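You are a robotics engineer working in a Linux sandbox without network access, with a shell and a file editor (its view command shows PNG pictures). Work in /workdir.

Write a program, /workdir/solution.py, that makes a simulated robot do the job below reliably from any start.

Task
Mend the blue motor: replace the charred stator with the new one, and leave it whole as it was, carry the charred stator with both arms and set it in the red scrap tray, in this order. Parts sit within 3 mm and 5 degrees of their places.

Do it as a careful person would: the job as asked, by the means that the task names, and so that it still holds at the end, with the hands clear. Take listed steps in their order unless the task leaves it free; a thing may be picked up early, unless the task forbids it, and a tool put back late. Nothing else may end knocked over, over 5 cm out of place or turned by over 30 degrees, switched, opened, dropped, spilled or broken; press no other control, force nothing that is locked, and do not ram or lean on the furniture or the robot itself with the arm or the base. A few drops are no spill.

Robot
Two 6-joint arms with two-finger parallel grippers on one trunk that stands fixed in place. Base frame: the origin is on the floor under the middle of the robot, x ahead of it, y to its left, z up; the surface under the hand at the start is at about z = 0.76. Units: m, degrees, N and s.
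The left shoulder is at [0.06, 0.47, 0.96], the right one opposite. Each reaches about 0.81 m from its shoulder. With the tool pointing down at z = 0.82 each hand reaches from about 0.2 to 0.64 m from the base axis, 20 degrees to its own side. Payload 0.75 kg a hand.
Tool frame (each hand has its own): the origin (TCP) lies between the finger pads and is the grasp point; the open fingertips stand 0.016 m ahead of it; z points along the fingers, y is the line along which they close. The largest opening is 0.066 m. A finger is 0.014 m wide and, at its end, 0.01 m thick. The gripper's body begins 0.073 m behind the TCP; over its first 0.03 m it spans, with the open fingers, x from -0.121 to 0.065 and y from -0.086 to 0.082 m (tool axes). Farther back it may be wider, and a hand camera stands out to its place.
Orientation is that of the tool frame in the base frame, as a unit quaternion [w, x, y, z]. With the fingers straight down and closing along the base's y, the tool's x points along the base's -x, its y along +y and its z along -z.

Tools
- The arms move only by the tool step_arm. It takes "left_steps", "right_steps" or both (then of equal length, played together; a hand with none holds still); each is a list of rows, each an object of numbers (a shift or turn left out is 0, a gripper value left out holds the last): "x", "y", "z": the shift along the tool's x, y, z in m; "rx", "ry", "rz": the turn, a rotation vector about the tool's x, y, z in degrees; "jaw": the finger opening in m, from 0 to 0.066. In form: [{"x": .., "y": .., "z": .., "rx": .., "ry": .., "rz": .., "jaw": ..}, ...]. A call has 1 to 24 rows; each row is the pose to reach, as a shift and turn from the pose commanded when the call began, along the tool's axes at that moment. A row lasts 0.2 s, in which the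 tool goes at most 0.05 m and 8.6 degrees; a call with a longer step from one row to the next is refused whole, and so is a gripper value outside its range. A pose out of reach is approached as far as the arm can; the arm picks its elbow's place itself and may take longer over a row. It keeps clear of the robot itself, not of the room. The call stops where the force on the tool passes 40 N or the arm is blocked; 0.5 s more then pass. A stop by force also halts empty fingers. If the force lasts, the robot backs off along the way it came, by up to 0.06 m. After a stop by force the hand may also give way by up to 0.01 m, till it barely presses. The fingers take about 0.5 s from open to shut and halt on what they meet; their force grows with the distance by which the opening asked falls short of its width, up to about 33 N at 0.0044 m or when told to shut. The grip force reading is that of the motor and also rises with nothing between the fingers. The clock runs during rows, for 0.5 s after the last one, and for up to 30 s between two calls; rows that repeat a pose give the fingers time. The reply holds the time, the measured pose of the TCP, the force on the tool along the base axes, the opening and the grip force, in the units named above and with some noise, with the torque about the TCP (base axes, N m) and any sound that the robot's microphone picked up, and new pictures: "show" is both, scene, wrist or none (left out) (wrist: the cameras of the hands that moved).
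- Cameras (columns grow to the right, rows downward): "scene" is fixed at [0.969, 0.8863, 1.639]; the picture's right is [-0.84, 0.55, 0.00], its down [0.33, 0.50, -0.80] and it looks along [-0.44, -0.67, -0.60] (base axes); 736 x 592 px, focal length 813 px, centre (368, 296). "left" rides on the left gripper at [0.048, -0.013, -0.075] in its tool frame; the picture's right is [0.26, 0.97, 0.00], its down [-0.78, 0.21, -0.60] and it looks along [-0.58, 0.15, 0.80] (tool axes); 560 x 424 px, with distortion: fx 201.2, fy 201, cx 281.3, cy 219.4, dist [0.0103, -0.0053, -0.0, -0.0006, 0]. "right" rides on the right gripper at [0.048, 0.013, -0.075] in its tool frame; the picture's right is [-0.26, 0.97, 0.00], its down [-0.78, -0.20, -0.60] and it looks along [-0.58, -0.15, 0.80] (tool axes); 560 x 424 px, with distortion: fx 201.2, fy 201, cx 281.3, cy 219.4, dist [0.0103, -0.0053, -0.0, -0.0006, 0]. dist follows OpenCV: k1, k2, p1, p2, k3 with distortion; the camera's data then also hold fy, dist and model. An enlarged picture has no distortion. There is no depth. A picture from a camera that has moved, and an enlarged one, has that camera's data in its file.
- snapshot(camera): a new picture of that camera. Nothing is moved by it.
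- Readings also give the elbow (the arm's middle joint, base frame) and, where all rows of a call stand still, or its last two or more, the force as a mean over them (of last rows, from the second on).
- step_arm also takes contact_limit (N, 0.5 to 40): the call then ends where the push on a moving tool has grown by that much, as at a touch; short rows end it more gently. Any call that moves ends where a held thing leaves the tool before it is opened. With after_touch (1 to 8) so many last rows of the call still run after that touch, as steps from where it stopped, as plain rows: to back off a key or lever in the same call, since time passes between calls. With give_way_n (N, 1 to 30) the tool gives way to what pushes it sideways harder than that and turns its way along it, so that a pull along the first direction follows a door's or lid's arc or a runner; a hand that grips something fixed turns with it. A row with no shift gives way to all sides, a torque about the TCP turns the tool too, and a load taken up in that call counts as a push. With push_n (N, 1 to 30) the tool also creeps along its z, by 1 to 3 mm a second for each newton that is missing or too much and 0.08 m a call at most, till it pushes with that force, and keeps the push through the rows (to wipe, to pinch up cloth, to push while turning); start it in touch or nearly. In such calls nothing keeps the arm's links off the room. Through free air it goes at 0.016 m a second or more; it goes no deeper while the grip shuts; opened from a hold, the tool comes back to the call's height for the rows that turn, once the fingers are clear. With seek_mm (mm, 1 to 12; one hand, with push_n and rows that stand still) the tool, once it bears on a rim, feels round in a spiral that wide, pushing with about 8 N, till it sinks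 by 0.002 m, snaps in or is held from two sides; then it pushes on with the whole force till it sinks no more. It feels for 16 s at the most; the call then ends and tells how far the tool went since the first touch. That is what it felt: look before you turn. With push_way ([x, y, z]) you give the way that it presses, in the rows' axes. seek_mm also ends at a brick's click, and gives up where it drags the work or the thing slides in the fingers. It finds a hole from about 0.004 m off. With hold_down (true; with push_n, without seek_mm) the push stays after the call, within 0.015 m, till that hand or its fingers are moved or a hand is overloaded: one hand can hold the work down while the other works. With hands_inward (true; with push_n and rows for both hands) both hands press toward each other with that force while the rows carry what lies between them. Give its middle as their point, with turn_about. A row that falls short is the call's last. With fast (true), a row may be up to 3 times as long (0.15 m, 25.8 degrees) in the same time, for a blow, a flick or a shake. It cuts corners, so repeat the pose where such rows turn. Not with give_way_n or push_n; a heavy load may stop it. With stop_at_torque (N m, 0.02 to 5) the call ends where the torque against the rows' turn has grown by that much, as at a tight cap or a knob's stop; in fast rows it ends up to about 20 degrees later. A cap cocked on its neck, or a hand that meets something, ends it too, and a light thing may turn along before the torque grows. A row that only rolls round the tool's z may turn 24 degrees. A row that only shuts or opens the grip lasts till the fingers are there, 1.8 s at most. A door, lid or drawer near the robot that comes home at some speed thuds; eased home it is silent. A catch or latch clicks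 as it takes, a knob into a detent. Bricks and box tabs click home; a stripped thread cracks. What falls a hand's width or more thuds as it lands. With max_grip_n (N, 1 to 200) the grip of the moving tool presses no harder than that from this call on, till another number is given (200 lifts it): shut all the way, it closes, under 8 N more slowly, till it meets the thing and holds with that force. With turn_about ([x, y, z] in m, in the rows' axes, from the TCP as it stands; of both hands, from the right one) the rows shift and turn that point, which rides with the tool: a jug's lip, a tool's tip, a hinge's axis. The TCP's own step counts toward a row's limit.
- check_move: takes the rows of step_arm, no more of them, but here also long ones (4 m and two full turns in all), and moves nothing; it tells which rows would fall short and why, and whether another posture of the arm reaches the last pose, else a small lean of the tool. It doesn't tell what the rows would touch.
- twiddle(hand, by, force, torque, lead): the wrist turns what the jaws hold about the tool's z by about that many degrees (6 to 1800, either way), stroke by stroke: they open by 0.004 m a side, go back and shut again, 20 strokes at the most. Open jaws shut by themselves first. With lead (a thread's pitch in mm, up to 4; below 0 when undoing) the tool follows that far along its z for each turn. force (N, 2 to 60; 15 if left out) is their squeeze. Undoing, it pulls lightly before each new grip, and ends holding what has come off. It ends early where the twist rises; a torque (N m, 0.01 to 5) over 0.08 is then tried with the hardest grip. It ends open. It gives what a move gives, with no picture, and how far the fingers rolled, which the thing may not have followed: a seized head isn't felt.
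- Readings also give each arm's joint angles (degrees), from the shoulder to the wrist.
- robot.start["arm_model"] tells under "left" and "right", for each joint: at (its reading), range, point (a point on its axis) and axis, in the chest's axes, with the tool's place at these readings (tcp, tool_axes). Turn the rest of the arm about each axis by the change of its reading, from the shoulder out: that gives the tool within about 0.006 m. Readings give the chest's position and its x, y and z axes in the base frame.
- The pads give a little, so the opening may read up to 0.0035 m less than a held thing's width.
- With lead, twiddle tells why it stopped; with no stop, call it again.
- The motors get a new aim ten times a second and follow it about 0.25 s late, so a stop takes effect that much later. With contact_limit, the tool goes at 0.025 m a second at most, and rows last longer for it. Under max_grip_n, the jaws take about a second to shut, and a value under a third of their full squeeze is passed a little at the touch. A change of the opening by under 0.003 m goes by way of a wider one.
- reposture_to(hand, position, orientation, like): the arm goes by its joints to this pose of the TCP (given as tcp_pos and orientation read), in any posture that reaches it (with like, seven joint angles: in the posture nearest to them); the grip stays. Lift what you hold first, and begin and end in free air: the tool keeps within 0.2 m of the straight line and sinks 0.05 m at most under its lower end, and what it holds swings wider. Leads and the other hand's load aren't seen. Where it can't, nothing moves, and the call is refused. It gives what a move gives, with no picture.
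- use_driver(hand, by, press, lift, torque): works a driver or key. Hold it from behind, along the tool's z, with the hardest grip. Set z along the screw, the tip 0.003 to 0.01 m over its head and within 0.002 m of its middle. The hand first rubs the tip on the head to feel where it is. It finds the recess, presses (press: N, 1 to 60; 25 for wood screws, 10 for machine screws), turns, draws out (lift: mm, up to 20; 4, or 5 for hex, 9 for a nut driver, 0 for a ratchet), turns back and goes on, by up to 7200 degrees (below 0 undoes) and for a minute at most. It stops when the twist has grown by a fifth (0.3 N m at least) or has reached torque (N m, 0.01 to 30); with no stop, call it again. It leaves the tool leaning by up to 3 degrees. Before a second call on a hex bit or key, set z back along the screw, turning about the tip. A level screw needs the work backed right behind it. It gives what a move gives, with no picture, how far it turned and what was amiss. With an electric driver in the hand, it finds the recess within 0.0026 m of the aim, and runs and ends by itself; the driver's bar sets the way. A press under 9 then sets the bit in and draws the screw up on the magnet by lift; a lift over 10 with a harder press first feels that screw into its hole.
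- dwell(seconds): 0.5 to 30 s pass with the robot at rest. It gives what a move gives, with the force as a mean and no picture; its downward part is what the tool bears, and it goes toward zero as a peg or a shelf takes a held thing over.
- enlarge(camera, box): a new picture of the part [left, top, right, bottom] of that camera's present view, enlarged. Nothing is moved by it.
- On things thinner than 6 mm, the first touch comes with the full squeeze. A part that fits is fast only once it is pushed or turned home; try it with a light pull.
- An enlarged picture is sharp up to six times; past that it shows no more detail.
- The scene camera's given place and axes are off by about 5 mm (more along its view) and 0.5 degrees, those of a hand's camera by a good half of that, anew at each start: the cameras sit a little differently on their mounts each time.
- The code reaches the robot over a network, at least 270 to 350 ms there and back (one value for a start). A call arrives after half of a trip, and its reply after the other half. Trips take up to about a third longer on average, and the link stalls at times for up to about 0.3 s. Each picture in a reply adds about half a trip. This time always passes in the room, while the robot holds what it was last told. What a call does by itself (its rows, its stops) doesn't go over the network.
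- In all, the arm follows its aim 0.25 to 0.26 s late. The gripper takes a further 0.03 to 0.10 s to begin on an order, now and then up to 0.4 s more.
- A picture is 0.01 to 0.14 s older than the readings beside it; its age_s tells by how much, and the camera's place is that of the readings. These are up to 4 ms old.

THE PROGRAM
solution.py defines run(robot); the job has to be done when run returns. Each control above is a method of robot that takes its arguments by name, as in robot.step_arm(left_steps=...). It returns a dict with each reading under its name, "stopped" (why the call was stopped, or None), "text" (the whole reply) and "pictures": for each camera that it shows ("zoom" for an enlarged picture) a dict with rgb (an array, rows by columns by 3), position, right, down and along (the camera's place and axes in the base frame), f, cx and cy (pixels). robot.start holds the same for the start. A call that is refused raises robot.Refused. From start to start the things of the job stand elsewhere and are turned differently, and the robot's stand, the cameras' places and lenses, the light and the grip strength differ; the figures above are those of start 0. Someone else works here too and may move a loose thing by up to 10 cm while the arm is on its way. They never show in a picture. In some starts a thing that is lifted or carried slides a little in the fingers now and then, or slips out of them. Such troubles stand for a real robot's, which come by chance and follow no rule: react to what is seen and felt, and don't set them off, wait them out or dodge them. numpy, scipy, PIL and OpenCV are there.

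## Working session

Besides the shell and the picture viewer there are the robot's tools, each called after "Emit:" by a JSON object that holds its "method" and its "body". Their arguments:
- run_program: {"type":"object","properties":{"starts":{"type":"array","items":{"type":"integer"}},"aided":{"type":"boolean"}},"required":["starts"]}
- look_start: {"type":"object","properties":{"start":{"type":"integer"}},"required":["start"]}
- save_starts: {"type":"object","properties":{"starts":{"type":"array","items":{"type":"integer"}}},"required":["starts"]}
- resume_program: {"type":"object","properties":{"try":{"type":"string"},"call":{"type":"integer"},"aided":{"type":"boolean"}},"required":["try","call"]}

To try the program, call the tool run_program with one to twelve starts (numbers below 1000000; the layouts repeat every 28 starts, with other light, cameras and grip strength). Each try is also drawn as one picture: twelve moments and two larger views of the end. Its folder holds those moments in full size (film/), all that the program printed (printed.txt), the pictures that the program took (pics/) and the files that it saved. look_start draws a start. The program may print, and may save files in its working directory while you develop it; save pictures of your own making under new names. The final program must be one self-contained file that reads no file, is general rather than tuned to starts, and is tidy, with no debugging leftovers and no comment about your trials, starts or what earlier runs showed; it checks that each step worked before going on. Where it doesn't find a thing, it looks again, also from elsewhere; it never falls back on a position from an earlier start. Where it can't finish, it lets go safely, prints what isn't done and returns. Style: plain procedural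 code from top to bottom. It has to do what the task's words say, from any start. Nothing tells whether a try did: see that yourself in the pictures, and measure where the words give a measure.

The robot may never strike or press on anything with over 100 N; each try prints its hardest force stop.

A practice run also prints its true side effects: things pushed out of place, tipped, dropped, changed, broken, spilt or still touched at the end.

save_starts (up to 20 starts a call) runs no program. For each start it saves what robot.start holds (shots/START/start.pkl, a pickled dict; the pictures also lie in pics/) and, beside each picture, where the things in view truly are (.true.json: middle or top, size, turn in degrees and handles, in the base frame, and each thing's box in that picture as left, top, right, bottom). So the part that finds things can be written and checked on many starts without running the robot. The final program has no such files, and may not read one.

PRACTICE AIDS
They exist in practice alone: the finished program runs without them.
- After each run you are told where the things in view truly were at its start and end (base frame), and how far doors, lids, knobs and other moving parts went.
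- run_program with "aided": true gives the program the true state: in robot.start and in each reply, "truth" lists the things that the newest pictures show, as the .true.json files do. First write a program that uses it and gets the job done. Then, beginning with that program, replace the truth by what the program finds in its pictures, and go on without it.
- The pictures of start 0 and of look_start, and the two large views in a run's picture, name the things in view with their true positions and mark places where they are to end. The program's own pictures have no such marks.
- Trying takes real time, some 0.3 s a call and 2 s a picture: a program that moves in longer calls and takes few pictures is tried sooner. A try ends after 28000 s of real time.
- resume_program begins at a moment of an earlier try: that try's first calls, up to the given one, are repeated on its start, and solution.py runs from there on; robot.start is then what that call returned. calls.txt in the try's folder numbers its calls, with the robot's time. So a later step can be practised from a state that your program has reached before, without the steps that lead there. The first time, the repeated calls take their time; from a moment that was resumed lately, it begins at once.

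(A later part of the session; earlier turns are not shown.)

```bash
cd /workdir/dev; cat p2*.py p3*.py p4*.py
```

```text
# ---------------------------------------------------------------- the hands' own fingers in their cameras

def finger_edges(opening):
    """The fingers' outer edges as seen from the hand's camera, in the tool frame."""
    lines = []
    for side in (-1, 1):
        def at(x, y, z):
            return (x + 0.0034, side * (opening / 2 + y), z - 0.0006)
        lines += [(at(-0.0051, 0, 0.016), at(0.0051, 0, 0.016), 3),
                  (at(-0.0051, 0, 0.016), at(-0.0152, 0.0027, -0.014), 1),
                  (at(0.0051, 0.0017, 0.016), at(0.0114, 0.014, -0.014), 1)]
    return dict(circles=[], walls=[], solid=[], lines=lines, paint=[], pitch=0.0015)


def hide_fingers(view, tool, opening):
    """Marks the part of a hand camera's picture that its own fingers fill."""
    for side in (-1, 1):
        corners = np.array([(-0.0065, -0.001, 0.0175), (0.0065, -0.001, 0.0175), (0.0065, 0.003, 0.0175),
                            (0.013, 0.016, -0.014), (0.016, 0.034, -0.032), (0.012, 0.042, -0.046),
                            (-0.036, 0.005, -0.075), (0.012, 0.004, -0.075), (0, 0.04, -0.075)])
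        corners[:, 1] = side * (corners[:, 1] + opening / 2)
        corners[:, 0] += 0.0034
        hull = cv2.convexHull(np.clip(project(view, placed(tool, corners)), -3000, 3000).astype(np.int32))
        cv2.fillConvexPoly(view["clear"], hull, 0)
# ---------------------------------------------------------------- the robot

SHOULDER = {"left": np.array([0.06, 0.47, 0.96]), "right": np.array([0.06, -0.47, 0.96])}
BOTH = ("left", "right")
OPEN = 0.066
CRUISE = 1.02   # the height at which an empty hand clears every part
now = {}        # the robot's newest readings
aim = {}        # by hand: the pose last commanded
mount = {}      # by hand: how far its fingers lie from where its camera's data put them, and that fit's merit
slant = {}      # by hand: the rotation, in its own axes, from its orientation as read to its true one
places = {}     # by name: the pose in which a thing was last seen or left
homes = {}      # by name: the pose in which a thing stood before it was first touched
world = {}      # the bench's edge, the scene camera's data, the load, the step's round, whether the cover is loose


def require(condition, trouble):
    if not condition:
        raise RuntimeError(trouble)


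def note(reply):
    """Keeps a reply's readings. The cover pops as it comes off, and snaps as it goes home."""
    now.update(reply)
    for sound in re.findall("pop|snap", " ".join(re.findall("heard:.*", reply["text"]))):
        world["loose"] = sound == "pop"
    log_reply(reply)  #D
    return reply


def tool(hand):
    w, x, y, z = now[hand + "_orientation"]
    return np.array(now[hand + "_tcp_pos"]), Rotation.from_quat([x, y, z, w]).as_matrix()


def true_tool(hand):
    return tool(hand)[0], tool(hand)[1] @ slant[hand]


def opening(hand):
    return now[hand + "_opening"]


def middle(hands):
    return np.mean([tool(hand)[0] for hand in hands], 0)


def sag(hands):
    """How far the hands hang under their commands: the more they bear, the farther."""
    return np.mean([aim[hand][0][2] - tool(hand)[0][2] for hand in hands])


def pointing(yaw, pitch):
    """Fingers pitched forward from straight down, toward the heading yaw, closing level."""
    return about_z(yaw) @ spin([0, -np.radians(pitch), 0]) @ np.diag([-1.0, 1.0, -1.0])


def outward(hand, point):
    return unit(flat(point - SHOULDER[hand]))


def bearing(hand, point):
    return heading(point - SHOULDER[hand])


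def facing(hand, point, pitch):
    """A hand's pose at a point, pitched in its arm's plane."""
    return point, pointing(bearing(hand, point), pitch)


def arm_shape(hand, pose):
    """How far the wrist is from the shoulder, and how much it is bent down, for a hand's pose."""
    wrist = pose[0] - 0.2 * pose[1][:, 2] - SHOULDER[hand]
    span = np.linalg.norm(wrist)
    forearm = 90 + np.degrees(np.arcsin(wrist[2] / span) - np.arccos(min(span / 0.606, 1)))
    return span, forearm - angle_between(pose[1][:, 2], -UP)


def easy_pitch(hand, point, least=5):
    """The steepest pitch with which the arm reaches a point without stretching out, short of a straight wrist."""
    for pitch in range(least, 62):
        span, bend = arm_shape(hand, facing(hand, point, pitch))
        if span < 0.555 or bend < 13:
            break
    return pitch


def grip_pitch(hand, point, level):
    """The pitch for gripping a shaft at a point: nearly level, the wrist clearly bent up, or else clearly bent down."""
    pitches, bend = (range(76, 85, 2), -8) if level else (range(2, 63, 3), 10.5)
    bends = np.array([arm_shape(hand, facing(hand, at_height(point, 0.89), pitch))[1] for pitch in pitches])
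    return np.interp(-bend, -bends, pitches)


def wrist_angles(hand, pose):
    """Pitch (below zero), lean out of the arm's plane, and roll of a hand's pose."""
    return Rotation.from_matrix(facing(hand, pose[0], 0)[1].T @ pose[1]).as_euler("YXZ", degrees=True)


def wrist_pose(hand, point, angles):
    return point, facing(hand, point, 0)[1] @ Rotation.from_euler("YXZ", angles, degrees=True).as_matrix()


def in_plane(hand, point, turn):
    """A hand pitched well forward is yawed into its arm's plane: a nearly straight wrist can't lean out of it."""
    yaw = wrap(bearing(hand, point) - heading(turn[:, 2]))
    return point, about_z(yaw) @ turn if turn[2, 2] > -0.87 and abs(yaw) < 14 else turn


def command(robot, targets, speed, jaw=None, **options):
    """Sends the hands together to commanded poses, at so many m a row; tells why they stopped short."""
    ends, count = {}, 1
    for hand, target in targets.items():
        ends[hand] = a, b = wrist_angles(hand, aim[hand]), wrist_angles(hand, target)
        turn = np.linalg.norm(b - a) + 1.2 * angle_between(outward(hand, target[0]), outward(hand, aim[hand][0]))
        count = int(np.ceil(max(count, np.linalg.norm(target[0] - aim[hand][0]) / speed, turn / 6.3)))
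    steps, paths = {}, {}
    for hand, (a, b) in ends.items():
        start, way = aim[hand][0], targets[hand][0] - aim[hand][0]
        paths[hand] = [wrist_pose(hand, start + part * way, a + part * (b - a))
                       for part in np.arange(min(count, 24) + 1) / count]
        steps[hand + "_steps"] = rows = []
        for pose in paths[hand][1:]:
            by, turn = compose(inverse(aim[hand]), pose)
            rows.append(dict(zip(("x", "y", "z", "rx", "ry", "rz"),
                                 np.r_[by, Rotation.from_matrix(turn).as_rotvec(degrees=True)].tolist())))
        if jaw is not None:
            rows[0]["jaw"] = jaw
    reply = note(robot.step_arm(**steps, **options))
    short = re.search(r"(\w+) hand out of reach.*?row (\d+)", reply["text"])
    for hand, path in paths.items():
        aim[hand] = tool(hand) if reply["stopped"] else path[int(short[2]) - (short[1] == hand) if short else -1]
    if reply["stopped"] or short or count <= 24:
        return reply["stopped"] or (short and short[0])
    return command(robot, targets, speed, **options)


def move(robot, goals, speed=0.025, **options):
    """Takes the hands to true poses, allowing for how they trail their commands."""
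    targets = {}
    for hand, (point, turn) in goals.items():
        here, present = true_tool(hand)
        targets[hand] = in_plane(hand, aim[hand][0] + point - here, turn @ present.T @ aim[hand][1])
    return command(robot, targets, speed, **options)


def settle(robot, goals, tolerance=0.002, speed=0.012, jaw=None):
    """Takes the hands through free air to true poses, and makes up for what they fall short."""
    for _ in range(5):
        move(robot, goals, speed, jaw=jaw)
        require(not now["stopped"], f"a hand met something ({now['stopped']})")
        jaw, miss = None, max(np.linalg.norm(tool(hand)[0] - goals[hand][0]) for hand in goals)
        if miss < tolerance:
            return
    require(miss < tolerance + 0.007, "a hand doesn't get to its place")


def shift(robot, hands, by, speed=0.004):
    """Shifts the hands' commands by a vector."""
    return command(robot, {hand: in_plane(hand, aim[hand][0] + by, aim[hand][1]) for hand in hands}, speed)


def jaws(robot, hands, width):
    """Opens or shuts the fingers. A stop by force halts them, so the order is then given again."""
    for _ in range(3):
        command(robot, {hand: aim[hand] for hand in hands}, 1, width)
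        if not now["stopped"]:
            break


def relax(robot, hands):
    """Takes the strain out of the arms, so that the hands neither push nor pull."""
    command(robot, {hand: in_plane(hand, tool(hand)[0] + UP * 0.005, tool(hand)[1]) for hand in hands}, 0.01)


def travel(robot, hand, pose):
    """Takes an empty hand up, and then across to a place over a pose."""
    point, turn = true_tool(hand)
    if point[2] < CRUISE - 0.04:
        point = flat(point) + UP * CRUISE
        pitch = angle_between(turn[:, 2], -UP)
        if pitch < easy_pitch(hand, point):
            turn = spin(turn[:, 1] * np.radians(pitch - easy_pitch(hand, point))) @ turn
        move(robot, {hand: (point, turn)}, 0.02)
        require(tool(hand)[0][2] > CRUISE - 0.06, "a hand doesn't come up")
    point, turn = in_plane(hand, flat(pose[0]) + UP * max(pose[0][2], CRUISE), pose[1] @ slant[hand].T)
    like = list(now[hand + "_joint angles"][:4]) + [0, float(arm_shape(hand, (point, turn))[1]), 0]
    note(robot.reposture_to(hand=hand, position=point.tolist(), like=like,
                            orientation=np.roll(Rotation.from_matrix(turn).as_quat(), 1).tolist()))
    aim[hand] = tool(hand) if now["stopped"] else (point, turn)
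    require(not now["stopped"], f"a hand met something ({now['stopped']})")


def stand_by(robot):
    """Takes both hands to their own sides, clear of the things and of the scene camera's view."""
    for hand in sorted(BOTH, key=lambda hand: -tool(hand)[0][2]):
        pose = facing(hand, SHOULDER[hand] * [1, 0.75, 1] + [0.28, 0, 0.09], 10)
        if np.linalg.norm(tool(hand)[0] - pose[0]) > 0.04:
            travel(robot, hand, pose)
# ---------------------------------------------------------------- looking

SHAPES = {"motor": MOTOR, "cover": COVER, "housing": HOUSING, "new stator": STATOR, "charred stator": STATOR,
          "rest": REST, "tray": TRAY}


def upright(point, yaw=0.0):
    return point, about_z(yaw)


def at_height(point, height):
    return flat(point) + UP * height


def gap(a, b):
    return np.linalg.norm(flat(a - b))


def yaw_of(pose):
    return heading(pose[1][:, 0])


def lean_of(pose):
    return angle_between(pose[1][:, 2], UP)


def on_axis(pose, height):
    return pose[0] + height * pose[1][:, 2]


def levelled(pose, axis, pivot):
    """A pose swung about a pivot until its axis is the given one."""
    turn = swing(pose[1][:, 2], axis)
    return pivot + turn @ (pose[0] - pivot), turn @ pose[1]


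def merit_of(sighting):
    return sighting[1]


def has_corners(name):
    return "blocks" in SHAPES[name]


def others(name, point):
    """The things that may hide a part, as they stand to it when it is at a point."""
    return [(SHAPES[other], (pose[0] - point, pose[1])) for other, pose in places.items() if other != name]


def is_seated(name):
    """Whether a part was last seen standing in the middle of the housing."""
    return (SHAPES[name] is STATOR and "housing" in places and lean_of(places[name]) < 2
            and gap(places[name][0], places["housing"][0]) < 0.0025)


def scene_view(robot, point=None, half=0.14):
    """The scene camera's picture, or an enlarged one around a point, placed as the hands found it."""
    if point is None:
        picture = note(robot.snapshot(camera="scene"))["pictures"]["scene"]
        world["camera"] = {key: picture[key] for key in ("position", "right", "down", "along", "f", "cx", "cy")}
        world["corner"] = np.array(picture["rgb"].shape[1::-1])
    else:
        camera, point = world["camera"], point - world["offset"]
        size = camera["f"] * half / ((point - camera["position"]) @ camera["along"]) * np.array([1, 0.8])
        corner = np.clip(project(camera, point) - size, 0, world["corner"] - 2 * size)
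        box = [int(x) for x in np.r_[corner, corner + 2 * size]]
        picture = note(robot.enlarge(camera="scene", box=box))["pictures"]["zoom"]
    return prepare(dict(picture, position=picture["position"] + world["offset"]))


def locate(view, name, guess, lean, aim=0, held=False):
    """A part's pose in a picture and its merit. It is at the height of the guess, unless it hangs in the fingers."""
    shape, hiding = SHAPES[name], others(name, guess[0])
    pose, merit = fit(view, shape, guess, doubt(view, guess, 0.012, 0.008, lean, aim, 14 * has_corners(name)), hiding)
    turn, clear = 0, 0
    if name == "new stator":
        turn, clear = turn_by_leads(view, pose, hiding)
    elif name in ("motor", "cover", "housing"):
        turn, clear = turn_by_holes(view, shape, pose, hiding)
    if aim:
        pose = levelled(pose, UP, view["position"])
    height = np.clip(guess[0][2], pose[0][2] - 0.002, pose[0][2]) if held else guess[0][2]
    ray = on_axis(pose, 0.04) - view["position"]
    point = pose[0] + ray * (height - pose[0][2]) / ray[2]
    return (point, pose[1] @ about_z(turn * (clear > 1.3))), merit


def look_at(robot, name, guess):
    """A part's pose near a guess, upright unless the scene camera plainly shows it leaning, and its merit."""
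    view = scene_view(robot, guess[0] + UP * 0.04, 0.2 if name == "tray" else 0.15)
    pose, merit = locate(view, name, guess, 0.2)
    if SHAPES[name] is STATOR and merit < 0.95:
        leaning, better = locate(view, name, guess, 5 if merit > 0.55 else 10)
        if lean_of(leaning) > 3 and better > merit + 0.03:
            return leaning, better
    return pose, merit


def fallen_cover(view, aim):
    """The pose and merit of a cover that has fallen on the open motor."""
    falls = likely_falls(view, places["housing"][0])
    return max((fit(view, COVER, fall, doubt(view, fall, 0.015, 0.012, 8, aim)) for fall in falls), key=merit_of)


def scene_sightings(robot, name, height):
    """Poses and merits of a part: where it was last, and then wherever the scene camera shows its colours."""
    yaw = yaw_of(places[name]) if name in places else -90
    if name in places:
        yield look_at(robot, name, upright(at_height(places[name][0], height), yaw))
    if name == "cover":
        yield look_at(robot, name, upright(at_height(places["housing"][0], ON_MOTOR), yaw))
    for turn in (0, 30) if has_corners(name) else (0,):
        for guess in likely_places(scene_view(robot), SHAPES[name], height):
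            yield look_at(robot, name, upright(guess, yaw + turn))
    if name == "cover":
        yield fallen_cover(scene_view(robot, places["housing"][0] + UP * 0.08, 0.24), 0)


def hand_sightings(robot, name, height):
    """Poses and merits of a part, as each hand's camera shows it from high over its half of the bench."""
    for hand, point in (("right", np.array([0.44, -0.22, 1.11])), ("left", np.array([0.44, 0.17, 1.11]))):
        pose = facing(hand, point, easy_pitch(hand, point))
        travel(robot, hand, pose)
        settle(robot, {hand: pose}, 0.02, 0.02, OPEN)
        view = hand_view(robot, hand)
        stand_by(robot)
        if name == "cover":
            yield fallen_cover(view, 2)
        for guess in likely_places(view, SHAPES[name], height):
            if gap(guess, point) < 0.27:
                yield locate(view, name, upright(guess, -90), 0.2, 3)


def best_of(name, sightings, best=(None, 0)):
    """The first plain sighting of a part, or else the best one, passing over those of its twin."""
    twins = [pose[0] for other, pose in places.items() if other != name and SHAPES[other] is SHAPES[name]]
    for pose, merit in sightings:
        if merit > best[1] and all(gap(pose[0], twin) > 0.06 for twin in twins):
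            best = pose, merit
        if best[1] > 0.93:
            break
    return best


def find(robot, name, height):
    """The pose of a part that stands at a height; the cover may also have fallen on the motor."""
    best = best_of(name, scene_sightings(robot, name, height))
    if best[1] < (0.93 if name == "cover" else 0.72):
        best = best_of(name, hand_sightings(robot, name, height), best)
    require(best[1] > 0.72, f"the {name} isn't seen")
    places[name] = best[0]
    log_found(name, best[0])  #D
    return best[0]


def confirm(robot, name, hands):
    """Looks once more at a part that the hands have just gripped, as someone may have moved it meanwhile."""
    pose, merit = locate(scene_view(robot, places[name][0] + UP * 0.04), name, places[name], 0.2)
    if merit > 0.72:
        places[name] = pose
    log_found("gripped " + name, places[name])  #D
    require(gap(middle(hands), on_axis(places[name], 0.1)) < 0.03, f"the {name} has been moved")
    return places[name]


def find_fingers(hand, view):
    """Finds a hand's own fingers in its picture; the picture that shows them best tells how the camera is mounted."""
    point, turn = tool(hand)
    pose, merit = fit(view, finger_edges(opening(hand)), (point, turn), np.diag([0.003] * 3 + [1e-4] * 3) ** 2)
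    mount[hand] = max(mount[hand], ((pose[0] - point) @ turn, merit), key=merit_of)
    print("   fingers", hand, opening(hand), ((pose[0] - point) @ turn * 1000).round(1), round(merit, 2))  #D


def hand_view(robot, hand):
    """A new picture from a hand's camera, placed by the fingers' mount and the hand's true orientation."""
    view = prepare(note(robot.snapshot(camera=hand))["pictures"][hand])
    if merit_of(mount[hand]) < 1.97:
        find_fingers(hand, view)
    point, turn = tool(hand)
    error = turn @ slant[hand] @ turn.T
    view["position"] = point + error @ (view["position"] - point - turn @ mount[hand][0])
    for axis in ("right", "down", "along"):
        view[axis] = error @ view[axis]
    hide_fingers(view, true_tool(hand), opening(hand))
    return view


def sight(robot, hand, name, guess, rough=False):
    """Where a standing part is for this hand; the way its axis shows corrects the hand's slant."""
    view = hand_view(robot, hand)
    shift, rise, turn = (0.02, 0.008, 3) if rough else (0.005, 0.004, 1.5)
    askew = np.sin(np.radians(lean_of(guess)))
    cover = doubt(view, guess, shift, rise + shift * askew, 0.3 + 2 * turn * askew, turn, 4 * has_corners(name))
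    shape, hiding = SHAPES[name], others(name, places[name][0])
    if is_seated(name):
        shape, hiding = SEATED, [other for other in hiding if other[0] is not HOUSING]
    pose, merit = fit(view, shape, guess, cover, hiding)
    require(merit > 0.58, f"the {hand} hand doesn't see the {name}")
    slant[hand] = tool(hand)[1].T @ swing(pose[1][:, 2], guess[1][:, 2]) @ true_tool(hand)[1]
    pose = levelled(pose, guess[1][:, 2], tool(hand)[0])
    require(gap(pose[0], places[name][0]) < 0.045, f"the {name} has been moved")
    return pose
```

```bash
cd /workdir/dev; cat p5*.py
```

```text
# ---------------------------------------------------------------- gripping and dragging

HIGH_GRIP, LOW_GRIP = 0.127, 0.086      # where the hands hold a stator's shaft, over its foot


def shaft_pose(hand, stator, height, level, back=0.0):
    """A hand's pose for gripping a shaft from the side, or that far back from it."""
    point = on_axis(stator, height) + back * (0.4 * UP - outward(hand, stator[0]))
    turn = facing(hand, point, grip_pitch(hand, point, level))[1]
    return point - 0.002 * turn[:, 0], turn


def wider():
    """How much farther off a step's first look is taken in this round, so that a new try has a new view."""
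    return 0.02 * (world["round"] % 3)


def holds_shaft(hand):
    """The shaft is 0.015 thick; it keeps the fingers farther apart where it leans."""
    return 0.012 < opening(hand) < 0.024


def near_shaft(robot, name, grips, backs):
    """Brings the hands close to a stator; tells where each sees it. grips: by hand, (height, level)."""
    seen = {hand: places[name] for hand in grips}
    for hand in grips:
        travel(robot, hand, shaft_pose(hand, seen[hand], *grips[hand], 0.13 + wider()))
    for back in [0.12 + wider()] + backs:
        settle(robot, {hand: shaft_pose(hand, seen[hand], *grips[hand], back) for hand in grips}, 0.02, 0.02, 0.04)
        seen = {hand: sight(robot, hand, name, seen[hand], back > 0.1) for hand in grips}
    return seen


def grip_shaft(robot, name, grips):
    seen = near_shaft(robot, name, grips, [0.05, 0.02])
    settle(robot, {hand: shaft_pose(hand, seen[hand], *grips[hand]) for hand in grips}, 0.0025)
    for hand in grips: rep(hand, "at shaft", shaft_pose(hand, seen[hand], *grips[hand])[0])  #D
    jaws(robot, grips, 0)
    require(all(holds_shaft(hand) for hand in grips), "the fingers missed the shaft")


def leave_shaft(robot, hands):
    relax(robot, hands)
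    jaws(robot, hands, 0.04)
    world["load"] = None
    move(robot, {hand: (tool(hand)[0] + UP * 0.035 - 0.07 * outward(hand, tool(hand)[0]), true_tool(hand)[1])
                 for hand in hands}, 0.012)


def touch_down(robot, hand, point, press=0.008):
    """Lowers a hand over a point until it bears on what is under it."""
    for _ in range(10):
        before = tool(hand)[0]
        shift(robot, [hand], 0.8 * flat(point - before) - UP * 0.006)
        rep(hand, "down")  #D
        if tool(hand)[0][2] > before[2] - 0.002 and sag([hand]) < -press:
            return
    require(False, "the fingers find nothing to bear on")


def lies_firm(cover):
    """Whether the cover lies level, on the bench or on the housing."""
    return lean_of(cover) < 3 and min(abs(cover[0][2] - BENCH), abs(cover[0][2] - ON_MOTOR)) < 0.003


def hover_over(robot, name, heights, pitch, yaw):
    """Brings the right hand down on a round part, by these heights over its foot; tells where it sees the part.

    Pitch and yaw are the hand's to the part's own axis. At a leaning part it comes in along its fingers.
    """
    hand, seen = "right", places[name]
    for height in heights:
        first = height == heights[0]
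        height += wider() * first
        if lean_of(seen) > 3:
            turn = swing(UP, seen[1][:, 2]) @ pointing(yaw, pitch)
            pose = on_axis(seen, 0.04) - (height - 0.04) * turn[:, 2], turn
        else:
            point = on_axis(seen, height)
            pose = facing(hand, point, max(pitch, easy_pitch(hand, point, 0))) if first else (point, pointing(yaw, pitch))
        if first:
            travel(robot, hand, pose)
        settle(robot, {hand: pose}, 0.02, 0.02, OPEN)
        seen = sight(robot, hand, name, seen, first)
    return seen


def hub_pitch(cover):
    """The least pitch to a leaning cover's axis with which the right arm gets to its hub and can lift it."""
    for pitch in range(5, 70, 5):
        turn = swing(UP, cover[1][:, 2]) @ facing("right", cover[0], pitch)[1]
        points = on_axis(cover, 0.045) + [-0.16 * turn[:, 2], 0.1 * UP]
        if all(arm_shape("right", (point, turn))[0] < 0.58 for point in points):
            break
    return pitch


def grip_hub(robot, name, pitch, yaw):
    """Grips the cover's hub with the right hand, as deep as its dome allows, across the nearest of its twelve flats."""
    hand, firm = "right", lies_firm(places[name])
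    if firm:
        yaw += wrap(yaw_of(places[name]) + 15 + 10 * (world["round"] // 3) - yaw, 30)
    seen = hover_over(robot, name, (0.2, 0.14, 0.075), pitch, yaw)
    turn = swing(UP, seen[1][:, 2]) @ pointing(yaw, pitch)
    point = on_axis(seen, 0.036) - 0.011 * turn[:, 2] - 0.0034 * turn[:, 0]
    settle(robot, {hand: (point + 0.006 * seen[1][:, 2], turn)}, jaw=0.056)
    if firm:
        touch_down(robot, hand, point, 0.005)
    else:
        settle(robot, {hand: (point, turn)}, 0.0025, 0.004)
    jaws(robot, [hand], 0)
    rep(hand, "hub", now["right_gripper_force"])  #D
    require(0.04 < opening(hand) < 0.05, "the fingers missed the cover's hub")


def slide(robot, hand, by, twist=0.0, tolerance=0.0035):
    """Drags what a hand holds over the bench, and then takes the sideways strain out of the arm."""
    goal, turn = tool(hand)[0] + by, about_z(twist) @ true_tool(hand)[1]
    for gain in (1.0, 0.7, 0.7, 0.8, 1.0, 1.0, 1.0):
        miss = flat(goal - tool(hand)[0])
        if np.linalg.norm(miss) < tolerance or miss @ by < 0:
            break
        stopped = move(robot, {hand: (tool(hand)[0] + gain * miss, turn)}, 0.004)
        rep(hand, "slide", goal)  #D
        if stopped:
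            break
    shift(robot, [hand], flat(tool(hand)[0] - aim[hand][0]), 0.01)


def drag_tray(robot, by, twist=0.0):
    """Pinches the tray's left wall, where the pull passes through its middle, and drags it."""
    hand, tray, ahead = "left", places["tray"], np.clip(0.1 * by[0] / (by[1] + 1e-9), -0.03, 0.06)

    def pinch_pose(height, back=0.0):
        turn = about_z(wrap(yaw_of(tray), 90))
        return tray[0] + turn @ [ahead - back, 0.0985 - back / 4, height], turn @ pointing(0, 24)

    travel(robot, hand, pinch_pose(0.2, 0.13))
    for height, back in ((0.2, 0.13), (0.11, 0.05)):
        settle(robot, {hand: pinch_pose(height, back)}, 0.02, 0.02, 0.034)
        tray = sight(robot, hand, "tray", tray, height == 0.2)
    homes.setdefault("tray", places["tray"])
    settle(robot, {hand: pinch_pose(0.065)}, 0.003, 0.02)
    settle(robot, {hand: pinch_pose(0.031)}, 0.003, 0.008)
    jaws(robot, [hand], 0)
    rep(hand, "tray")  #D
    require(0.0012 < opening(hand) < 0.007, "the fingers missed the tray's wall")
    lever = flat(tool(hand)[0] - tray[0])
    slide(robot, hand, by + about_z(twist) @ lever - lever, twist, 0.006)
    jaws(robot, [hand], 0.02)
    places["tray"] = upright(places["tray"][0] + by, yaw_of(places["tray"]) + twist)


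def drag_empty_rest(robot, by):
    """Sets the shut fingertips in the rest's hole and drags it."""
    rest = places["rest"]
    hand = min(BOTH, key=lambda hand: max(gap(point, SHOULDER[hand]) for point in (rest[0], rest[0] + by)))
    pitch = max(easy_pitch(hand, point + UP * 0.04) for point in (rest[0], rest[0] + by))
    for height, back in ((0.16, 0.09), (0.09, 0.03)):
        point = rest[0] + UP * height - back * outward(hand, rest[0])
        pose = facing(hand, point, min(pitch, grip_pitch(hand, point, False)))
        if height == 0.16:
            travel(robot, hand, pose)
        settle(robot, {hand: pose}, 0.02, 0.02, OPEN)
        rest = sight(robot, hand, "rest", rest, height == 0.16)
    turn = facing(hand, rest[0], pitch)[1]
    point = rest[0] + UP * 0.03 - 0.012 * turn[:, 2] - 0.0034 * turn[:, 0]
    settle(robot, {hand: (point + UP * 0.012, turn)}, 0.003, jaw=0.0)
    touch_down(robot, hand, point, 0.002)
    shift(robot, [hand], UP * (0.006 - sag([hand])))
    slide(robot, hand, by, 0, 0.008)
    places["rest"] = upright(places["rest"][0] + by, yaw_of(places["rest"]))


# ---------------------------------------------------------------- carrying
# A load is a dict: its name, its hands, the upper one of them, their offset from its foot and the least opening that
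# holds it; for a stator the hands' wrist angles and how far apart they are, for the cover the hand's turn.

def carried(load):
    """Where the foot of a load is."""
    return middle(load["hands"]) - load["offset"]


def stretch(load):
    """How far out the arms that hold a load are, taken together."""
    return sum(gap(carried(load), SHOULDER[hand]) for hand in load["hands"])


def apart():
    """How much higher the left hand is than the right one."""
    return tool("left")[0][2] - tool("right")[0][2]


def even_out(robot, load):
    """Where one hand has slid up the shaft, shares the weight out again, and allows for the load hanging lower."""
    slid = apart() - load["apart"]
    if abs(slid) > 0.007:
        print("slid", slid)  #D
        load["apart"] += slid
        load["offset"][2] += abs(slid) / 2
        if not now["stopped"]:
            command(robot, {hand: (aim[hand][0] + UP * slid * share, aim[hand][1])
                            for hand, share in zip(BOTH, (0.5, -0.5))}, 0.004)


def regrip(robot, load, hand, holder, before):
    """A hand that has lost the shaft takes it again, beside the one that still holds it."""
    jaws(robot, [hand], 0.04)
    shift(robot, [holder], UP * (0.03 - sag([holder])), 0.006)
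    point = tool(holder)[0] + before[hand] - before[holder]
    grip = at_height(point, min(point[2], tool(holder)[0][2] + 0.037))
    back = 0.03 * (0.4 * UP * (hand == load["upper"]) - outward(hand, grip))
    for place, tolerance in ((grip + back, 0.02), (grip, 0.003)):
        settle(robot, {hand: wrist_pose(hand, place, load[hand])}, tolerance, 0.008, 0.04)
    jaws(robot, [hand], 0)
    rep(hand, "regrip")  #D
    require(holds_shaft(hand), "the fingers missed the shaft")
    load["offset"] += (tool(hand)[0] - point) / 2
    load["apart"] = apart()
    shift(robot, [hand], UP * (0.03 - sag([hand])), 0.006)


def glide(robot, load, by, speed=0.003):
    """Shifts a load. A cover keeps its turn; round a shaft the hands follow their arms."""
    goals, before = {}, {hand: tool(hand)[0] for hand in load["hands"]}
    for hand, point in before.items():
        if "turn" not in load and np.linalg.norm(by[:2]) > 0.015:
            level = hand != load["upper"]
            load[hand][0] += grip_pitch(hand, point, level) - grip_pitch(hand, point + by, level)
        goals[hand] = (point + by, load["turn"]) if "turn" in load else wrist_pose(hand, point + by, load[hand])
    stopped = move(robot, goals, speed)
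    log_glide(load)  #D
    holders = [hand for hand in goals if opening(hand) > load["width"]]
    places[load["name"]] = upright(carried(load), yaw_of(places[load["name"]]))
    require(holders, f"the {load['name']} slipped out of the fingers")
    require("out of reach" not in str(stopped), f"the arms don't reach that far with the {load['name']}")
    for hand in set(goals) - set(holders):
        regrip(robot, load, hand, holders[0], before)
        stopped = None
    if "apart" in load:
        even_out(robot, load)
    return stopped


def take_stator(robot, name, upper):
    """Grips a stator's shaft with both hands, one over the other, and stands it upright if it leans."""
    stator = places[name]
    if gap(stator[0], SHOULDER[upper]) > 0.765:
        upper = min(BOTH, key=lambda hand: gap(stator[0], SHOULDER[hand]))
    grips = {upper: (HIGH_GRIP, False), "left" if upper == "right" else "right": (LOW_GRIP, True)}
    grip_shaft(robot, name, grips)
    stator = confirm(robot, name, BOTH)
    if lean_of(stator) > 2:
        move(robot, {hand: (tool(hand)[0] - flat(stator[1][:, 2]) * (grips[hand][0] - 0.028), true_tool(hand)[1])
                     for hand in BOTH}, 0.003)
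    foot = at_height(on_axis(stator, 0.028), stator[0][2])
    world["load"] = dict({hand: wrist_angles(hand, true_tool(hand)) for hand in BOTH},
                         name=name, hands=BOTH, upper=upper, offset=middle(BOTH) - foot, width=0.011, apart=apart())
    return world["load"]


def take_cover(robot, name, pitch, yaw):
    grip_hub(robot, name, pitch, yaw)
    offset = tool("right")[0] - confirm(robot, name, ["right"])[0] if lies_firm(places[name]) else UP * 0.047
    world["load"] = dict(name=name, hands=["right"], upper="right", offset=offset, width=0.038,
                         turn=true_tool("right")[1])
    return world["load"]


def leave_cover(robot):
    relax(robot, ["right"])
    jaws(robot, ["right"], 0.06)
    world["load"] = None


def hoist(robot, load, height):
    """Lifts by short steps. Far out the shoulders can't lift a stator, so the elbows do, on a slant away from them."""
    start, far = carried(load), stretch(load) > 1.29
    for _ in range(16):
        foot = carried(load)
        if foot[2] > height - 0.003:
            return
        rise = min(height - foot[2] + 0.002, 0.048 - sag(load["hands"]), 0.022 if "turn" not in load else 0.05)
        drift = flat(start - foot) + outward(load["upper"], start) * 0.5 * far * (foot[2] + 0.012 - start[2])
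        glide(robot, load, UP * rise + 0.7 * drift, 0.004)
    require(False, f"the {load['name']} doesn't come up")


def carry(robot, load, target, tolerance=0.003, stride=0.035, speed=0.003):
    """Takes a load level to a place. Far out it sinks if both arms fold, so the upper hand's arm keeps opening."""
    for _ in range(16):
        hoist(robot, load, target[2] - 0.004)
        miss, away = target - carried(load), outward(load["upper"], carried(load))
        distance = np.linalg.norm(miss[:2])
        if distance < tolerance:
            return
        by = flat(miss) * min(1, stride / distance)
        if stretch(load) > 1.36 and distance > 0.05:
            by += away * max(0, 0.003 - by @ away)
        glide(robot, load, by + UP * np.clip(miss[2], -0.004, 0.003), speed)
    require(distance < 0.01, f"the {load['name']} doesn't get to its place")


def lower(robot, load, target, stride=0.025, press=0.006, stop=False):
    """Lowers a load over a place until it stands on something, or stops there; tells how far over it the foot is."""
    for _ in range(30):
        before = carried(load)
        if stop and before[2] < target[2] + 0.002:
            break
        step = np.clip(before[2] - target[2] - 0.003, 0.006, stride)
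        if glide(robot, load, 0.7 * flat(target - before) - UP * step):
            break
        if carried(load)[2] > before[2] - 0.002 and sag(load["hands"]) < -press:
            break
    return carried(load)[2] - target[2]
```

```bash
cd /workdir/dev; cat p6*.py
```

```text
# ---------------------------------------------------------------- the job
# Each step looks first and returns True if its work is done; else it works, and is called again to check.


def spot(name, height=BENCH):
    """A working place. Both arms can lift a stator only close to the bench's edge, midway between them."""
    ahead, left = dict(motor=([0.05, 0.045, 0.035], [-0.15, -0.135, -0.125]),
                       rest=([0.165, 0.15, 0.14], [-0.005, 0.012, 0.022]),
                       cover=([0.11, 0.11, 0.11], [-0.38, -0.37, -0.36]),
                       aside=([0.04, 0.035, 0.025], [0.085, 0.105, 0.115]),
                       waiting=([0.035, 0.03, 0.025], [-0.02, -0.02, -0.035]),
                       back=([0.195, 0.19, 0.18], [-0.005, -0.02, -0.065]),
                       tray=([0.07, 0.06, 0.045], [0.185, 0.175, 0.15]))[name]
    edge, edges = world["edge"], [0.388, 0.438, 0.488]
    return np.array([edge + np.interp(edge, edges, ahead), np.interp(edge, edges, left), height])


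def footing(point):
    """The height at which a stator's foot stands at a place."""
    for name, reach, height in (("housing", 0.05, IN_MOTOR), ("rest", 0.03, ON_REST), ("tray", 0.08, IN_TRAY)):
        if name in places and gap(point, places[name][0]) < reach:
            return height
    return BENCH


def find_stator(robot, name):
    if name == "new stator" and "rest" not in places:
        return find(robot, name, ON_REST)
    stator = find(robot, name, footing(places[name][0]))
    return stator if abs(stator[0][2] - footing(stator[0])) < 0.002 else find(robot, name, footing(stator[0]))


def slack():
    """A dragged thing moves by jerks, so each round of a step accepts it a little farther from its place."""
    return 0.002 * world["round"]


def get_bearings(robot):
    """Ties the scene camera to the hands by the new stator, which all three see, and finds the bench's edge."""
    scene_view(robot)
    before = find_stator(robot, "new stator")
    seen = near_shaft(robot, "new stator", {hand: (HIGH_GRIP, False) for hand in BOTH}, [0.05])
    stator = find_stator(robot, "new stator")
    require(gap(stator[0], before[0]) < 0.004, "the new stator has moved")
    view = scene_view(robot, stator[0] + UP * 0.04)
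    shown = fit(view, STATOR, stator, doubt(view, stator, 0.02, 0.015, 0.2, 0))[0][0]
    foot = at_height((seen["left"][0] + seen["right"][0]) / 2, ON_REST)
    require(np.linalg.norm(foot - shown) < 0.06, "the cameras disagree about the new stator")
    world["offset"] = world["offset"] + foot - shown
    places["new stator"] = foot, stator[1]
    stand_by(robot)
    world["edge"] = bench_edge(scene_view(robot))
    print("offset", world["offset"], "edge", world["edge"], [seen[h][0] for h in BOTH])  #D
    return True


def clear_tray(robot):
    """Drags the tray left of the place where the charred stator is set aside."""
    tray = find(robot, "tray", BENCH)
    least = spot("aside")[1] + 0.18 + 0.1 * abs(np.sin(np.radians(wrap(yaw_of(tray), 90))))
    if tray[0][1] > least - 0.006 - slack():
        return True
    drag_tray(robot, np.array([0, least + 0.006 - tray[0][1], 0]))


def push_rest_back(robot):
    """Drags the new stator, on its rest, behind the places where the motor and the charred stator will stand."""
    stator = find_stator(robot, "new stator")
    if gap(stator[0], spot("rest")) < 0.009 + slack():
        return True
    grip_shaft(robot, "new stator", {"left": (LOW_GRIP, False)})
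    homes.setdefault("rest", stator)
    slide(robot, "left", flat(spot("rest") - stator[0]))
    leave_shaft(robot, ["left"])
    places["new stator"] = spot("rest", ON_REST), stator[1]


def pull_cover(robot, load, stator):
    """Pulls straight up until the cover pops off, and then draws it off the stator's shaft."""
    seat = carried(load)
    while carried(load)[2] < ON_MOTOR + 0.014 and not world["loose"]:
        seat = carried(load)
        require(sag(["right"]) < 0.06 and not shift(robot, ["right"], UP * 0.005), "the cover doesn't come off")
        log_glide(load)  #D
    require(world["loose"] or opening("right") > load["width"], "the fingers slid off the cover's hub")
    world["loose"] = True
    turn = places.pop("motor")[1]
    for name, height in (("housing", BENCH), (stator, IN_MOTOR), ("cover", ON_MOTOR)):
        places[name] = at_height(seat, height), turn
    load["name"] = "cover"
    for height in (0.03, 0.06, 0.1, 0.135):
        glide(robot, load, 0.6 * flat(seat - carried(load)) + UP * (ON_MOTOR + height - carried(load)[2]), 0.005)


def park_cover(robot, load):
    hoist(robot, load, ON_MOTOR + 0.13)
    carry(robot, load, spot("cover", ON_MOTOR + 0.135), 0.01, 0.3, 0.01)
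    glide(robot, load, spot("cover", BENCH + 0.04) - carried(load), 0.01)
    lower(robot, load, spot("cover"))
    leave_cover(robot)


def rescue_cover(robot):
    """Picks the cover up from where it has fallen, levels it and lays it aside."""
    cover, pitch = places["cover"], hub_pitch(places["cover"])
    print("rescue", pitch)  #D
    load = take_cover(robot, "cover", pitch, bearing("right", cover[0]))
    glide(robot, load, 0.04 * unit(cover[1][:, 2] + UP))
    hoist(robot, load, ON_MOTOR + 0.12)
    load["turn"] = facing("right", (carried(load) + spot("cover")) / 2, pitch)[1]
    glide(robot, load, UP * 0.02)
    park_cover(robot, load)


def join_up(stator):
    """From here on the cover, the housing and the stator between them are one thing."""
    places["motor"] = places.pop("cover")
    world["holes"] = yaw_of(places.pop("housing"))
    del places[stator]


def find_cover(robot, stator):
    """The loose cover's pose, or None if it is on the housing, round that stator."""
    if "cover" in places:
        cover = find(robot, "cover", BENCH)
        if not lies_firm(cover) or gap(cover[0], places["housing"][0]) > 0.03:
            return cover
        join_up(stator)


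def open_motor(robot):
    """Drags the motor between the arms, pulls its cover off and lays that aside."""
    cover = find_cover(robot, "charred stator")
    if cover and lies_firm(cover) and gap(cover[0], spot("cover")) < 0.07:
        find(robot, "housing", BENCH)
        return True
    if cover:
        return rescue_cover(robot)
    motor = find(robot, "motor", ON_MOTOR)
    target = spot("motor", ON_MOTOR) + 0.5 * flat(places["new stator"][0] - spot("rest")) + [0.002, 0.005, 0]
    pitch = max(easy_pitch("right", motor[0] + UP * 0.05), easy_pitch("right", target + UP * 0.19))
    load = take_cover(robot, "motor", max(pitch, 10 if world["round"] % 2 else 22), bearing("right", target))
    homes.setdefault("motor", places["motor"])
    relax(robot, ["right"])
    slide(robot, "right", flat(target - carried(load)))
    mark("pop")  #D
    pull_cover(robot, load, "charred stator")
    park_cover(robot, load)


def shift_charred(robot, target, upper, clearance):
    """Carries the charred stator with both hands from where it was just found to a place."""
    load = take_stator(robot, "charred stator", upper)
    mark("gripped")  #D
    hoist(robot, load, clearance)
    carry(robot, load, at_height(target, clearance))
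    lower(robot, load, target)
    leave_shaft(robot, BOTH)


def take_out_charred(robot):
    stator = find_stator(robot, "charred stator")
    if gap(stator[0], spot("aside")) < 0.02:
        return True
    shift_charred(robot, spot("aside"), "right", 0.82)


def feel_for_seat(robot, load):
    """Moves a stator that stands lightly on the rim of its seat round in a small circle, until it drops in."""
    rim, offset = carried(load)[2], np.zeros(3)
    for angle in range(0, 405, 45):
        shift(robot, BOTH, 0.008 * about_z(angle)[:, 0] - offset)
        log_glide(load)  #D
        offset = 0.008 * about_z(angle)[:, 0]
        if carried(load)[2] < rim - 0.0035:
            break
    shift(robot, BOTH, -0.6 * offset)
    return carried(load)[2] < rim - 0.003


def draw_near(robot, load):
    """Drags the rest, by the stator on it, as near as the housing and the charred stator allow."""
    start = carried(load)
    points = [start + [x, y, 0] for x in np.arange(-0.04, 0, 0.002) for y in (0, -0.005, 0.005, -0.01, 0.01)]
    target = next((point for point in points if gap(point, places["housing"][0]) > 0.163
                   and gap(point, places["charred stator"][0]) > 0.142), start)
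    print("draw near", start, target)  #D
    for _ in range(4):
        if carried(load)[0] < target[0] + 0.004:
            break
        glide(robot, load, 0.7 * flat(target - carried(load)) + UP * (0.024 - sag(BOTH)))


def put_in_new(robot):
    """Sets the new stator on its seat at the bottom of the housing."""
    seat = at_height(find(robot, "housing", BENCH)[0], IN_MOTOR)
    stator = find_stator(robot, "new stator")
    if is_seated("new stator"):
        return True
    load = take_stator(robot, "new stator", "left")
    homes.setdefault("rest", stator)
    mark("gripped")  #D
    if "rest" not in places:
        draw_near(robot, load)
        places["rest"] = at_height(carried(load), BENCH), stator[1]
    clearance = 0.824 if gap(stator[0], seat) > 0.01 else 0.78
    hoist(robot, load, clearance)
    carry(robot, load, at_height(seat, clearance))
    mark("over")  #D
    for _ in range(2):
        if lower(robot, load, seat, 0.012, -0.011) < 0.0035 or not feel_for_seat(robot, load):
            break
    lower(robot, load, carried(load) - UP * 0.002, press=0.002)
    leave_shaft(robot, BOTH)


def twist_to_holes(robot, hand, stator):
    """How far the new stator has to turn for its leads to lie to the housing's holes as the old one's did."""
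    view, stator = hand_view(robot, hand), upright(stator[0], yaw_of(places["housing"]))
    stator = fit(view, SEATED, stator, doubt(view, stator, 0.003, 0.003, 0.3, 1))[0]
    housing = on_axis(stator, BENCH - IN_MOTOR), stator[1]
    (holes, holes_clear), (leads, leads_clear) = turn_by_holes(view, HOUSING, housing), turn_by_leads(view, stator)
    print("twist", holes, holes_clear, leads, leads_clear, housing[0] - stator[0]); tr(NEW, BOT)  #D
    require(holes_clear > 1.5 and leads_clear > 0.7, "the stator's leads or the housing's holes don't show")
    return np.clip(wrap(holes - leads), -60, 60)


def turn_new(robot):
    """Turns the new stator on its seat, by its shaft."""
    find(robot, "housing", BENCH)
    hand, stator = "right", find_stator(robot, "new stator")
    pitch, yaw = easy_pitch(hand, stator[0] + UP * 0.14, 0), bearing(hand, stator[0])
    stator = hover_over(robot, "new stator", [0.22], pitch, yaw)
    for _ in range(4):
        settle(robot, {hand: (stator[0] + UP * (0.19 + wider() / 2), pointing(yaw, pitch + 6))}, 0.02, 0.012, OPEN)
        stator = sight(robot, hand, "new stator", stator)
        twist = twist_to_holes(robot, hand, stator)
        if abs(twist) < 2:
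            return True
        turn = pointing(yaw - twist / 2, pitch)
        settle(robot, {hand: (on_axis(stator, 0.16), turn)}, 0.004, jaw=0.04)
        settle(robot, {hand: (on_axis(stator, 0.132) - 0.002 * turn[:, 0], turn)})
        jaws(robot, [hand], 0)
        require(holds_shaft(hand), "the fingers missed the shaft")
        point, turn = true_tool(hand)
        for _ in range(2):
            move(robot, {hand: (point, about_z(twist) @ turn)})
        jaws(robot, [hand], 0.04)


def line_up_cover(robot, load, target, turn):
    """Levels the held cover, turns it like the housing and brings its hub over the shaft, by the scene camera."""
    for _ in range(4):
        foot = carried(load)
        cover, merit = locate(scene_view(robot, foot + UP * 0.02), "cover", (foot, turn), 3, held=True)
        require(merit > 0.58, "the cover isn't seen in the hand")
        load["offset"] = middle(load["hands"]) - at_height(on_axis(cover, 0.038), cover[0][2])
        log_found("cover", cover); print("   hub", carried(load))  #D
        twist = yaw_of(cover) - heading(turn[:, 0])
        if gap(carried(load), target) < 0.002 and lean_of(cover) < 1.5 and abs(twist) < 1.7:
            return
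        load["turn"] = upright(foot, heading(turn[:, 0]))[1] @ cover[1].T @ true_tool("right")[1]
        glide(robot, load, flat(target - carried(load)))


def put_cover_on(robot):
    """Sets the cover over the shaft, hole over hole, and presses it until it snaps home."""
    hand, housing, cover = "right", find(robot, "housing", BENCH), places["cover"]
    target, twist = at_height(find_stator(robot, "new stator")[0], ON_MOTOR), wrap(yaw_of(housing) - yaw_of(cover), 120)
    pitch = max(easy_pitch(hand, cover[0] + UP * 0.05), easy_pitch(hand, target + UP * 0.19))
    load = take_cover(robot, "cover", pitch, bearing(hand, target) - twist)
    mark("cover gripped")  #D
    hoist(robot, load, ON_MOTOR + 0.13)
    load["turn"], places["cover"] = about_z(twist) @ load["turn"], (carried(load), housing[1])
    carry(robot, load, target + UP * 0.13, 0.006, 0.3, 0.01)
    glide(robot, load, flat(target - carried(load)) + UP * (target[2] + 0.125 - carried(load)[2]))
    mark("cover over")  #D
    for _ in range(4):
        line_up_cover(robot, load, target, housing[1])
        if lower(robot, load, target + UP * 0.086, 0.02, 0.002, True) < 0.003:
            lower(robot, load, target + UP * 0.068, 0.006, 0.002, True)
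        if carried(load)[2] < ON_MOTOR + 0.072:
            lower(robot, load, target + UP * 0.022, 0.016, 0.008, True)
            line_up_cover(robot, load, target, housing[1])
            lower(robot, load, target, 0.01, 0.016)
        print("left over", carried(load)[2] - ON_MOTOR)  #D
        if not world["loose"]:
            leave_cover(robot)
            return join_up("new stator")
        hoist(robot, load, carried(load)[2] + 0.012)
    park_cover(robot, load)


def close_motor(robot):
    """Puts the cover on. Where that goes wrong, lays it aside again and checks the stator before the next try."""
    cover = find_cover(robot, "new stator")
    if not cover:
        motor = find(robot, "motor", ON_MOTOR)
        if not world["loose"] and abs(wrap(yaw_of(motor) - world["holes"], 120)) < 3.8 + 0.2 * world["round"]:
            return True
        load = take_cover(robot, "motor", max(easy_pitch("right", motor[0] + UP * 0.19), 16), bearing("right", motor[0]))
        pull_cover(robot, load, "new stator")
        park_cover(robot, load)
    elif lies_firm(cover):
        put_cover_on(robot)
    else:
        rescue_cover(robot)
    if "cover" in places:
        for step in (put_in_new, turn_new):
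            see_through(robot, step)


def motor_home(robot):
    """Drags the motor back to where it stood, short of the place where the charred stator is to wait."""
    motor, (home, turn) = find(robot, "motor", ON_MOTOR), homes["motor"]
    away = flat(home - spot("waiting"))
    home = home + unit(away) * np.clip(0.19 - np.linalg.norm(away), 0, 0.025)
    twist = wrap(heading(turn[:, 0]) - yaw_of(motor))
    if gap(motor[0], home) < 0.01 + slack() and abs(twist) < 10:
        return True
    pitch = max(easy_pitch("right", point + UP * 0.05) for point in (home, motor[0]))
    take_cover(robot, "motor", pitch, bearing("right", motor[0]))
    relax(robot, ["right"])
    slide(robot, "right", flat(home - motor[0]), twist)
    leave_cover(robot)
    places["motor"] = home, turn


def clear_rest(robot):
    """Drags the empty rest back from the place where the charred stator is to wait."""
    rest = find(robot, "rest", BENCH)
    room = np.linalg.norm(np.clip(abs((spot("waiting") - rest[0]) @ rest[1]) - 0.05, 0, 1)) - 0.067
    if room > 0.016 - slack() / 2:
        return True
    drag_empty_rest(robot, spot("back") - rest[0])


def make_way(robot):
    """Carries the charred stator out of the way of the tray."""
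    stator = find_stator(robot, "charred stator")
    if gap(stator[0], spot("waiting")) < 0.014 + slack() / 2 and lean_of(stator) < 3:
        return True
    shift_charred(robot, spot("waiting"), "left", 0.79)


def fetch_tray(robot):
    """Drags the tray to where both arms reach into it."""
    tray = find(robot, "tray", BENCH)
    if gap(tray[0], spot("tray")) < 0.012 + slack():
        return True
    drag_tray(robot, spot("tray") - tray[0], -wrap(yaw_of(tray), 90) * 0.7)


def scrap_charred(robot):
    """Carries the charred stator with both arms and sets it in the tray."""
    tray, stator = find(robot, "tray", BENCH), find_stator(robot, "charred stator")
    if gap(stator[0], tray[0]) < 0.045 and lean_of(stator) < 3:
        return True
    shift_charred(robot, at_height(tray[0], IN_TRAY) + tray[1] @ [0.02, -0.012, 0], "right", 0.815)


def tray_home(robot):
    tray = find(robot, "tray", BENCH)
    home = homes.get("tray", tray)
    twist = wrap(yaw_of(home) - yaw_of(tray), 90)
    if gap(tray[0], home[0]) < 0.02 + slack() and abs(twist) < 15:
        return True
    by = flat(home[0] - tray[0])
    drag_tray(robot, by, twist)
    places["charred stator"] = places["charred stator"][0] + by, places["charred stator"][1]


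def rest_home(robot):
    rest, home = find(robot, "rest", BENCH), homes["rest"]
    if gap(rest[0], home[0]) < 0.022 + slack():
        return True
    drag_empty_rest(robot, flat(home[0] - rest[0]))


JOB = [(get_bearings, "finding the new stator"), (clear_tray, "making room beside the tray"),
       (push_rest_back, "making room beside the new stator"), (open_motor, "opening the motor"),
       (take_out_charred, "taking the charred stator out"), (put_in_new, "seating the new stator"),
       (turn_new, "turning the new stator to its place"), (close_motor, "closing the motor"),
       (motor_home, "putting the motor back"), (clear_rest, "making room in front of the stator rest"),
       (make_way, "making way for the tray"), (fetch_tray, "fetching the tray"),
       (scrap_charred, "setting the charred stator in the tray"), (tray_home, "putting the tray back"),
       (rest_home, "putting the stator rest back")]


def let_go(robot):
    """Sets down what the hands still hold, opens them and draws them back."""
    load, world["load"] = world["load"], None
    if load and load["name"] == "cover" and opening("right") > load["width"]:
        park_cover(robot, load)
    elif load and any(opening(hand) > load["width"] for hand in load["hands"]):
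        lower(robot, dict(load, width=-1), at_height(carried(load), BENCH), 0.012)
    low = [hand for hand in BOTH if tool(hand)[0][2] < CRUISE - 0.04]
    if low:
        relax(robot, low)
        for hand in low:
            jaws(robot, [hand], min(opening(hand) + 0.02, OPEN))
        move(robot, {hand: (tool(hand)[0] + UP * 0.03 - 0.06 * tool(hand)[1][:, 2], true_tool(hand)[1])
                     for hand in low}, 0.012)


def see_through(robot, step):
    """Repeats a step until it finds its work done; after a mishap it lets go and looks anew."""
    for number in range(8):
        world["round"] = number
        try:
            if world.pop("mishap", False):
                let_go(robot)
                slant.update(left=np.eye(3), right=np.eye(3))
            mark(step.__name__)  #D
            stand_by(robot)
            if step(robot):
                return True
        except (RuntimeError, robot.Refused) as trouble:
            print(f"Trouble: {trouble}")
            world["mishap"] = True
    return False


def run(robot):
    robot = begin(robot)  #D
    world.update(offset=np.zeros(3), load=None, loose=False)
    note(robot.start)
    for hand in BOTH:
        slant[hand], aim[hand], mount[hand] = np.eye(3), tool(hand), (np.zeros(3), 0.75)
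        find_fingers(hand, prepare(robot.start["pictures"][hand]))
    undone, halted = [], False
    for step, words in JOB:
        if halted or not see_through(robot, step):
            undone.append(words)
            halted = halted or step not in (turn_new, tray_home)
    try:
        let_go(robot)
        stand_by(robot)
    except (RuntimeError, robot.Refused) as trouble:
        undone.append(f"taking the hands clear ({trouble})")
    mark("end")  #D
    print(f"Not done: {', '.join(undone)}." if undone else "The motor is mended and the charred stator is in the tray.")
```

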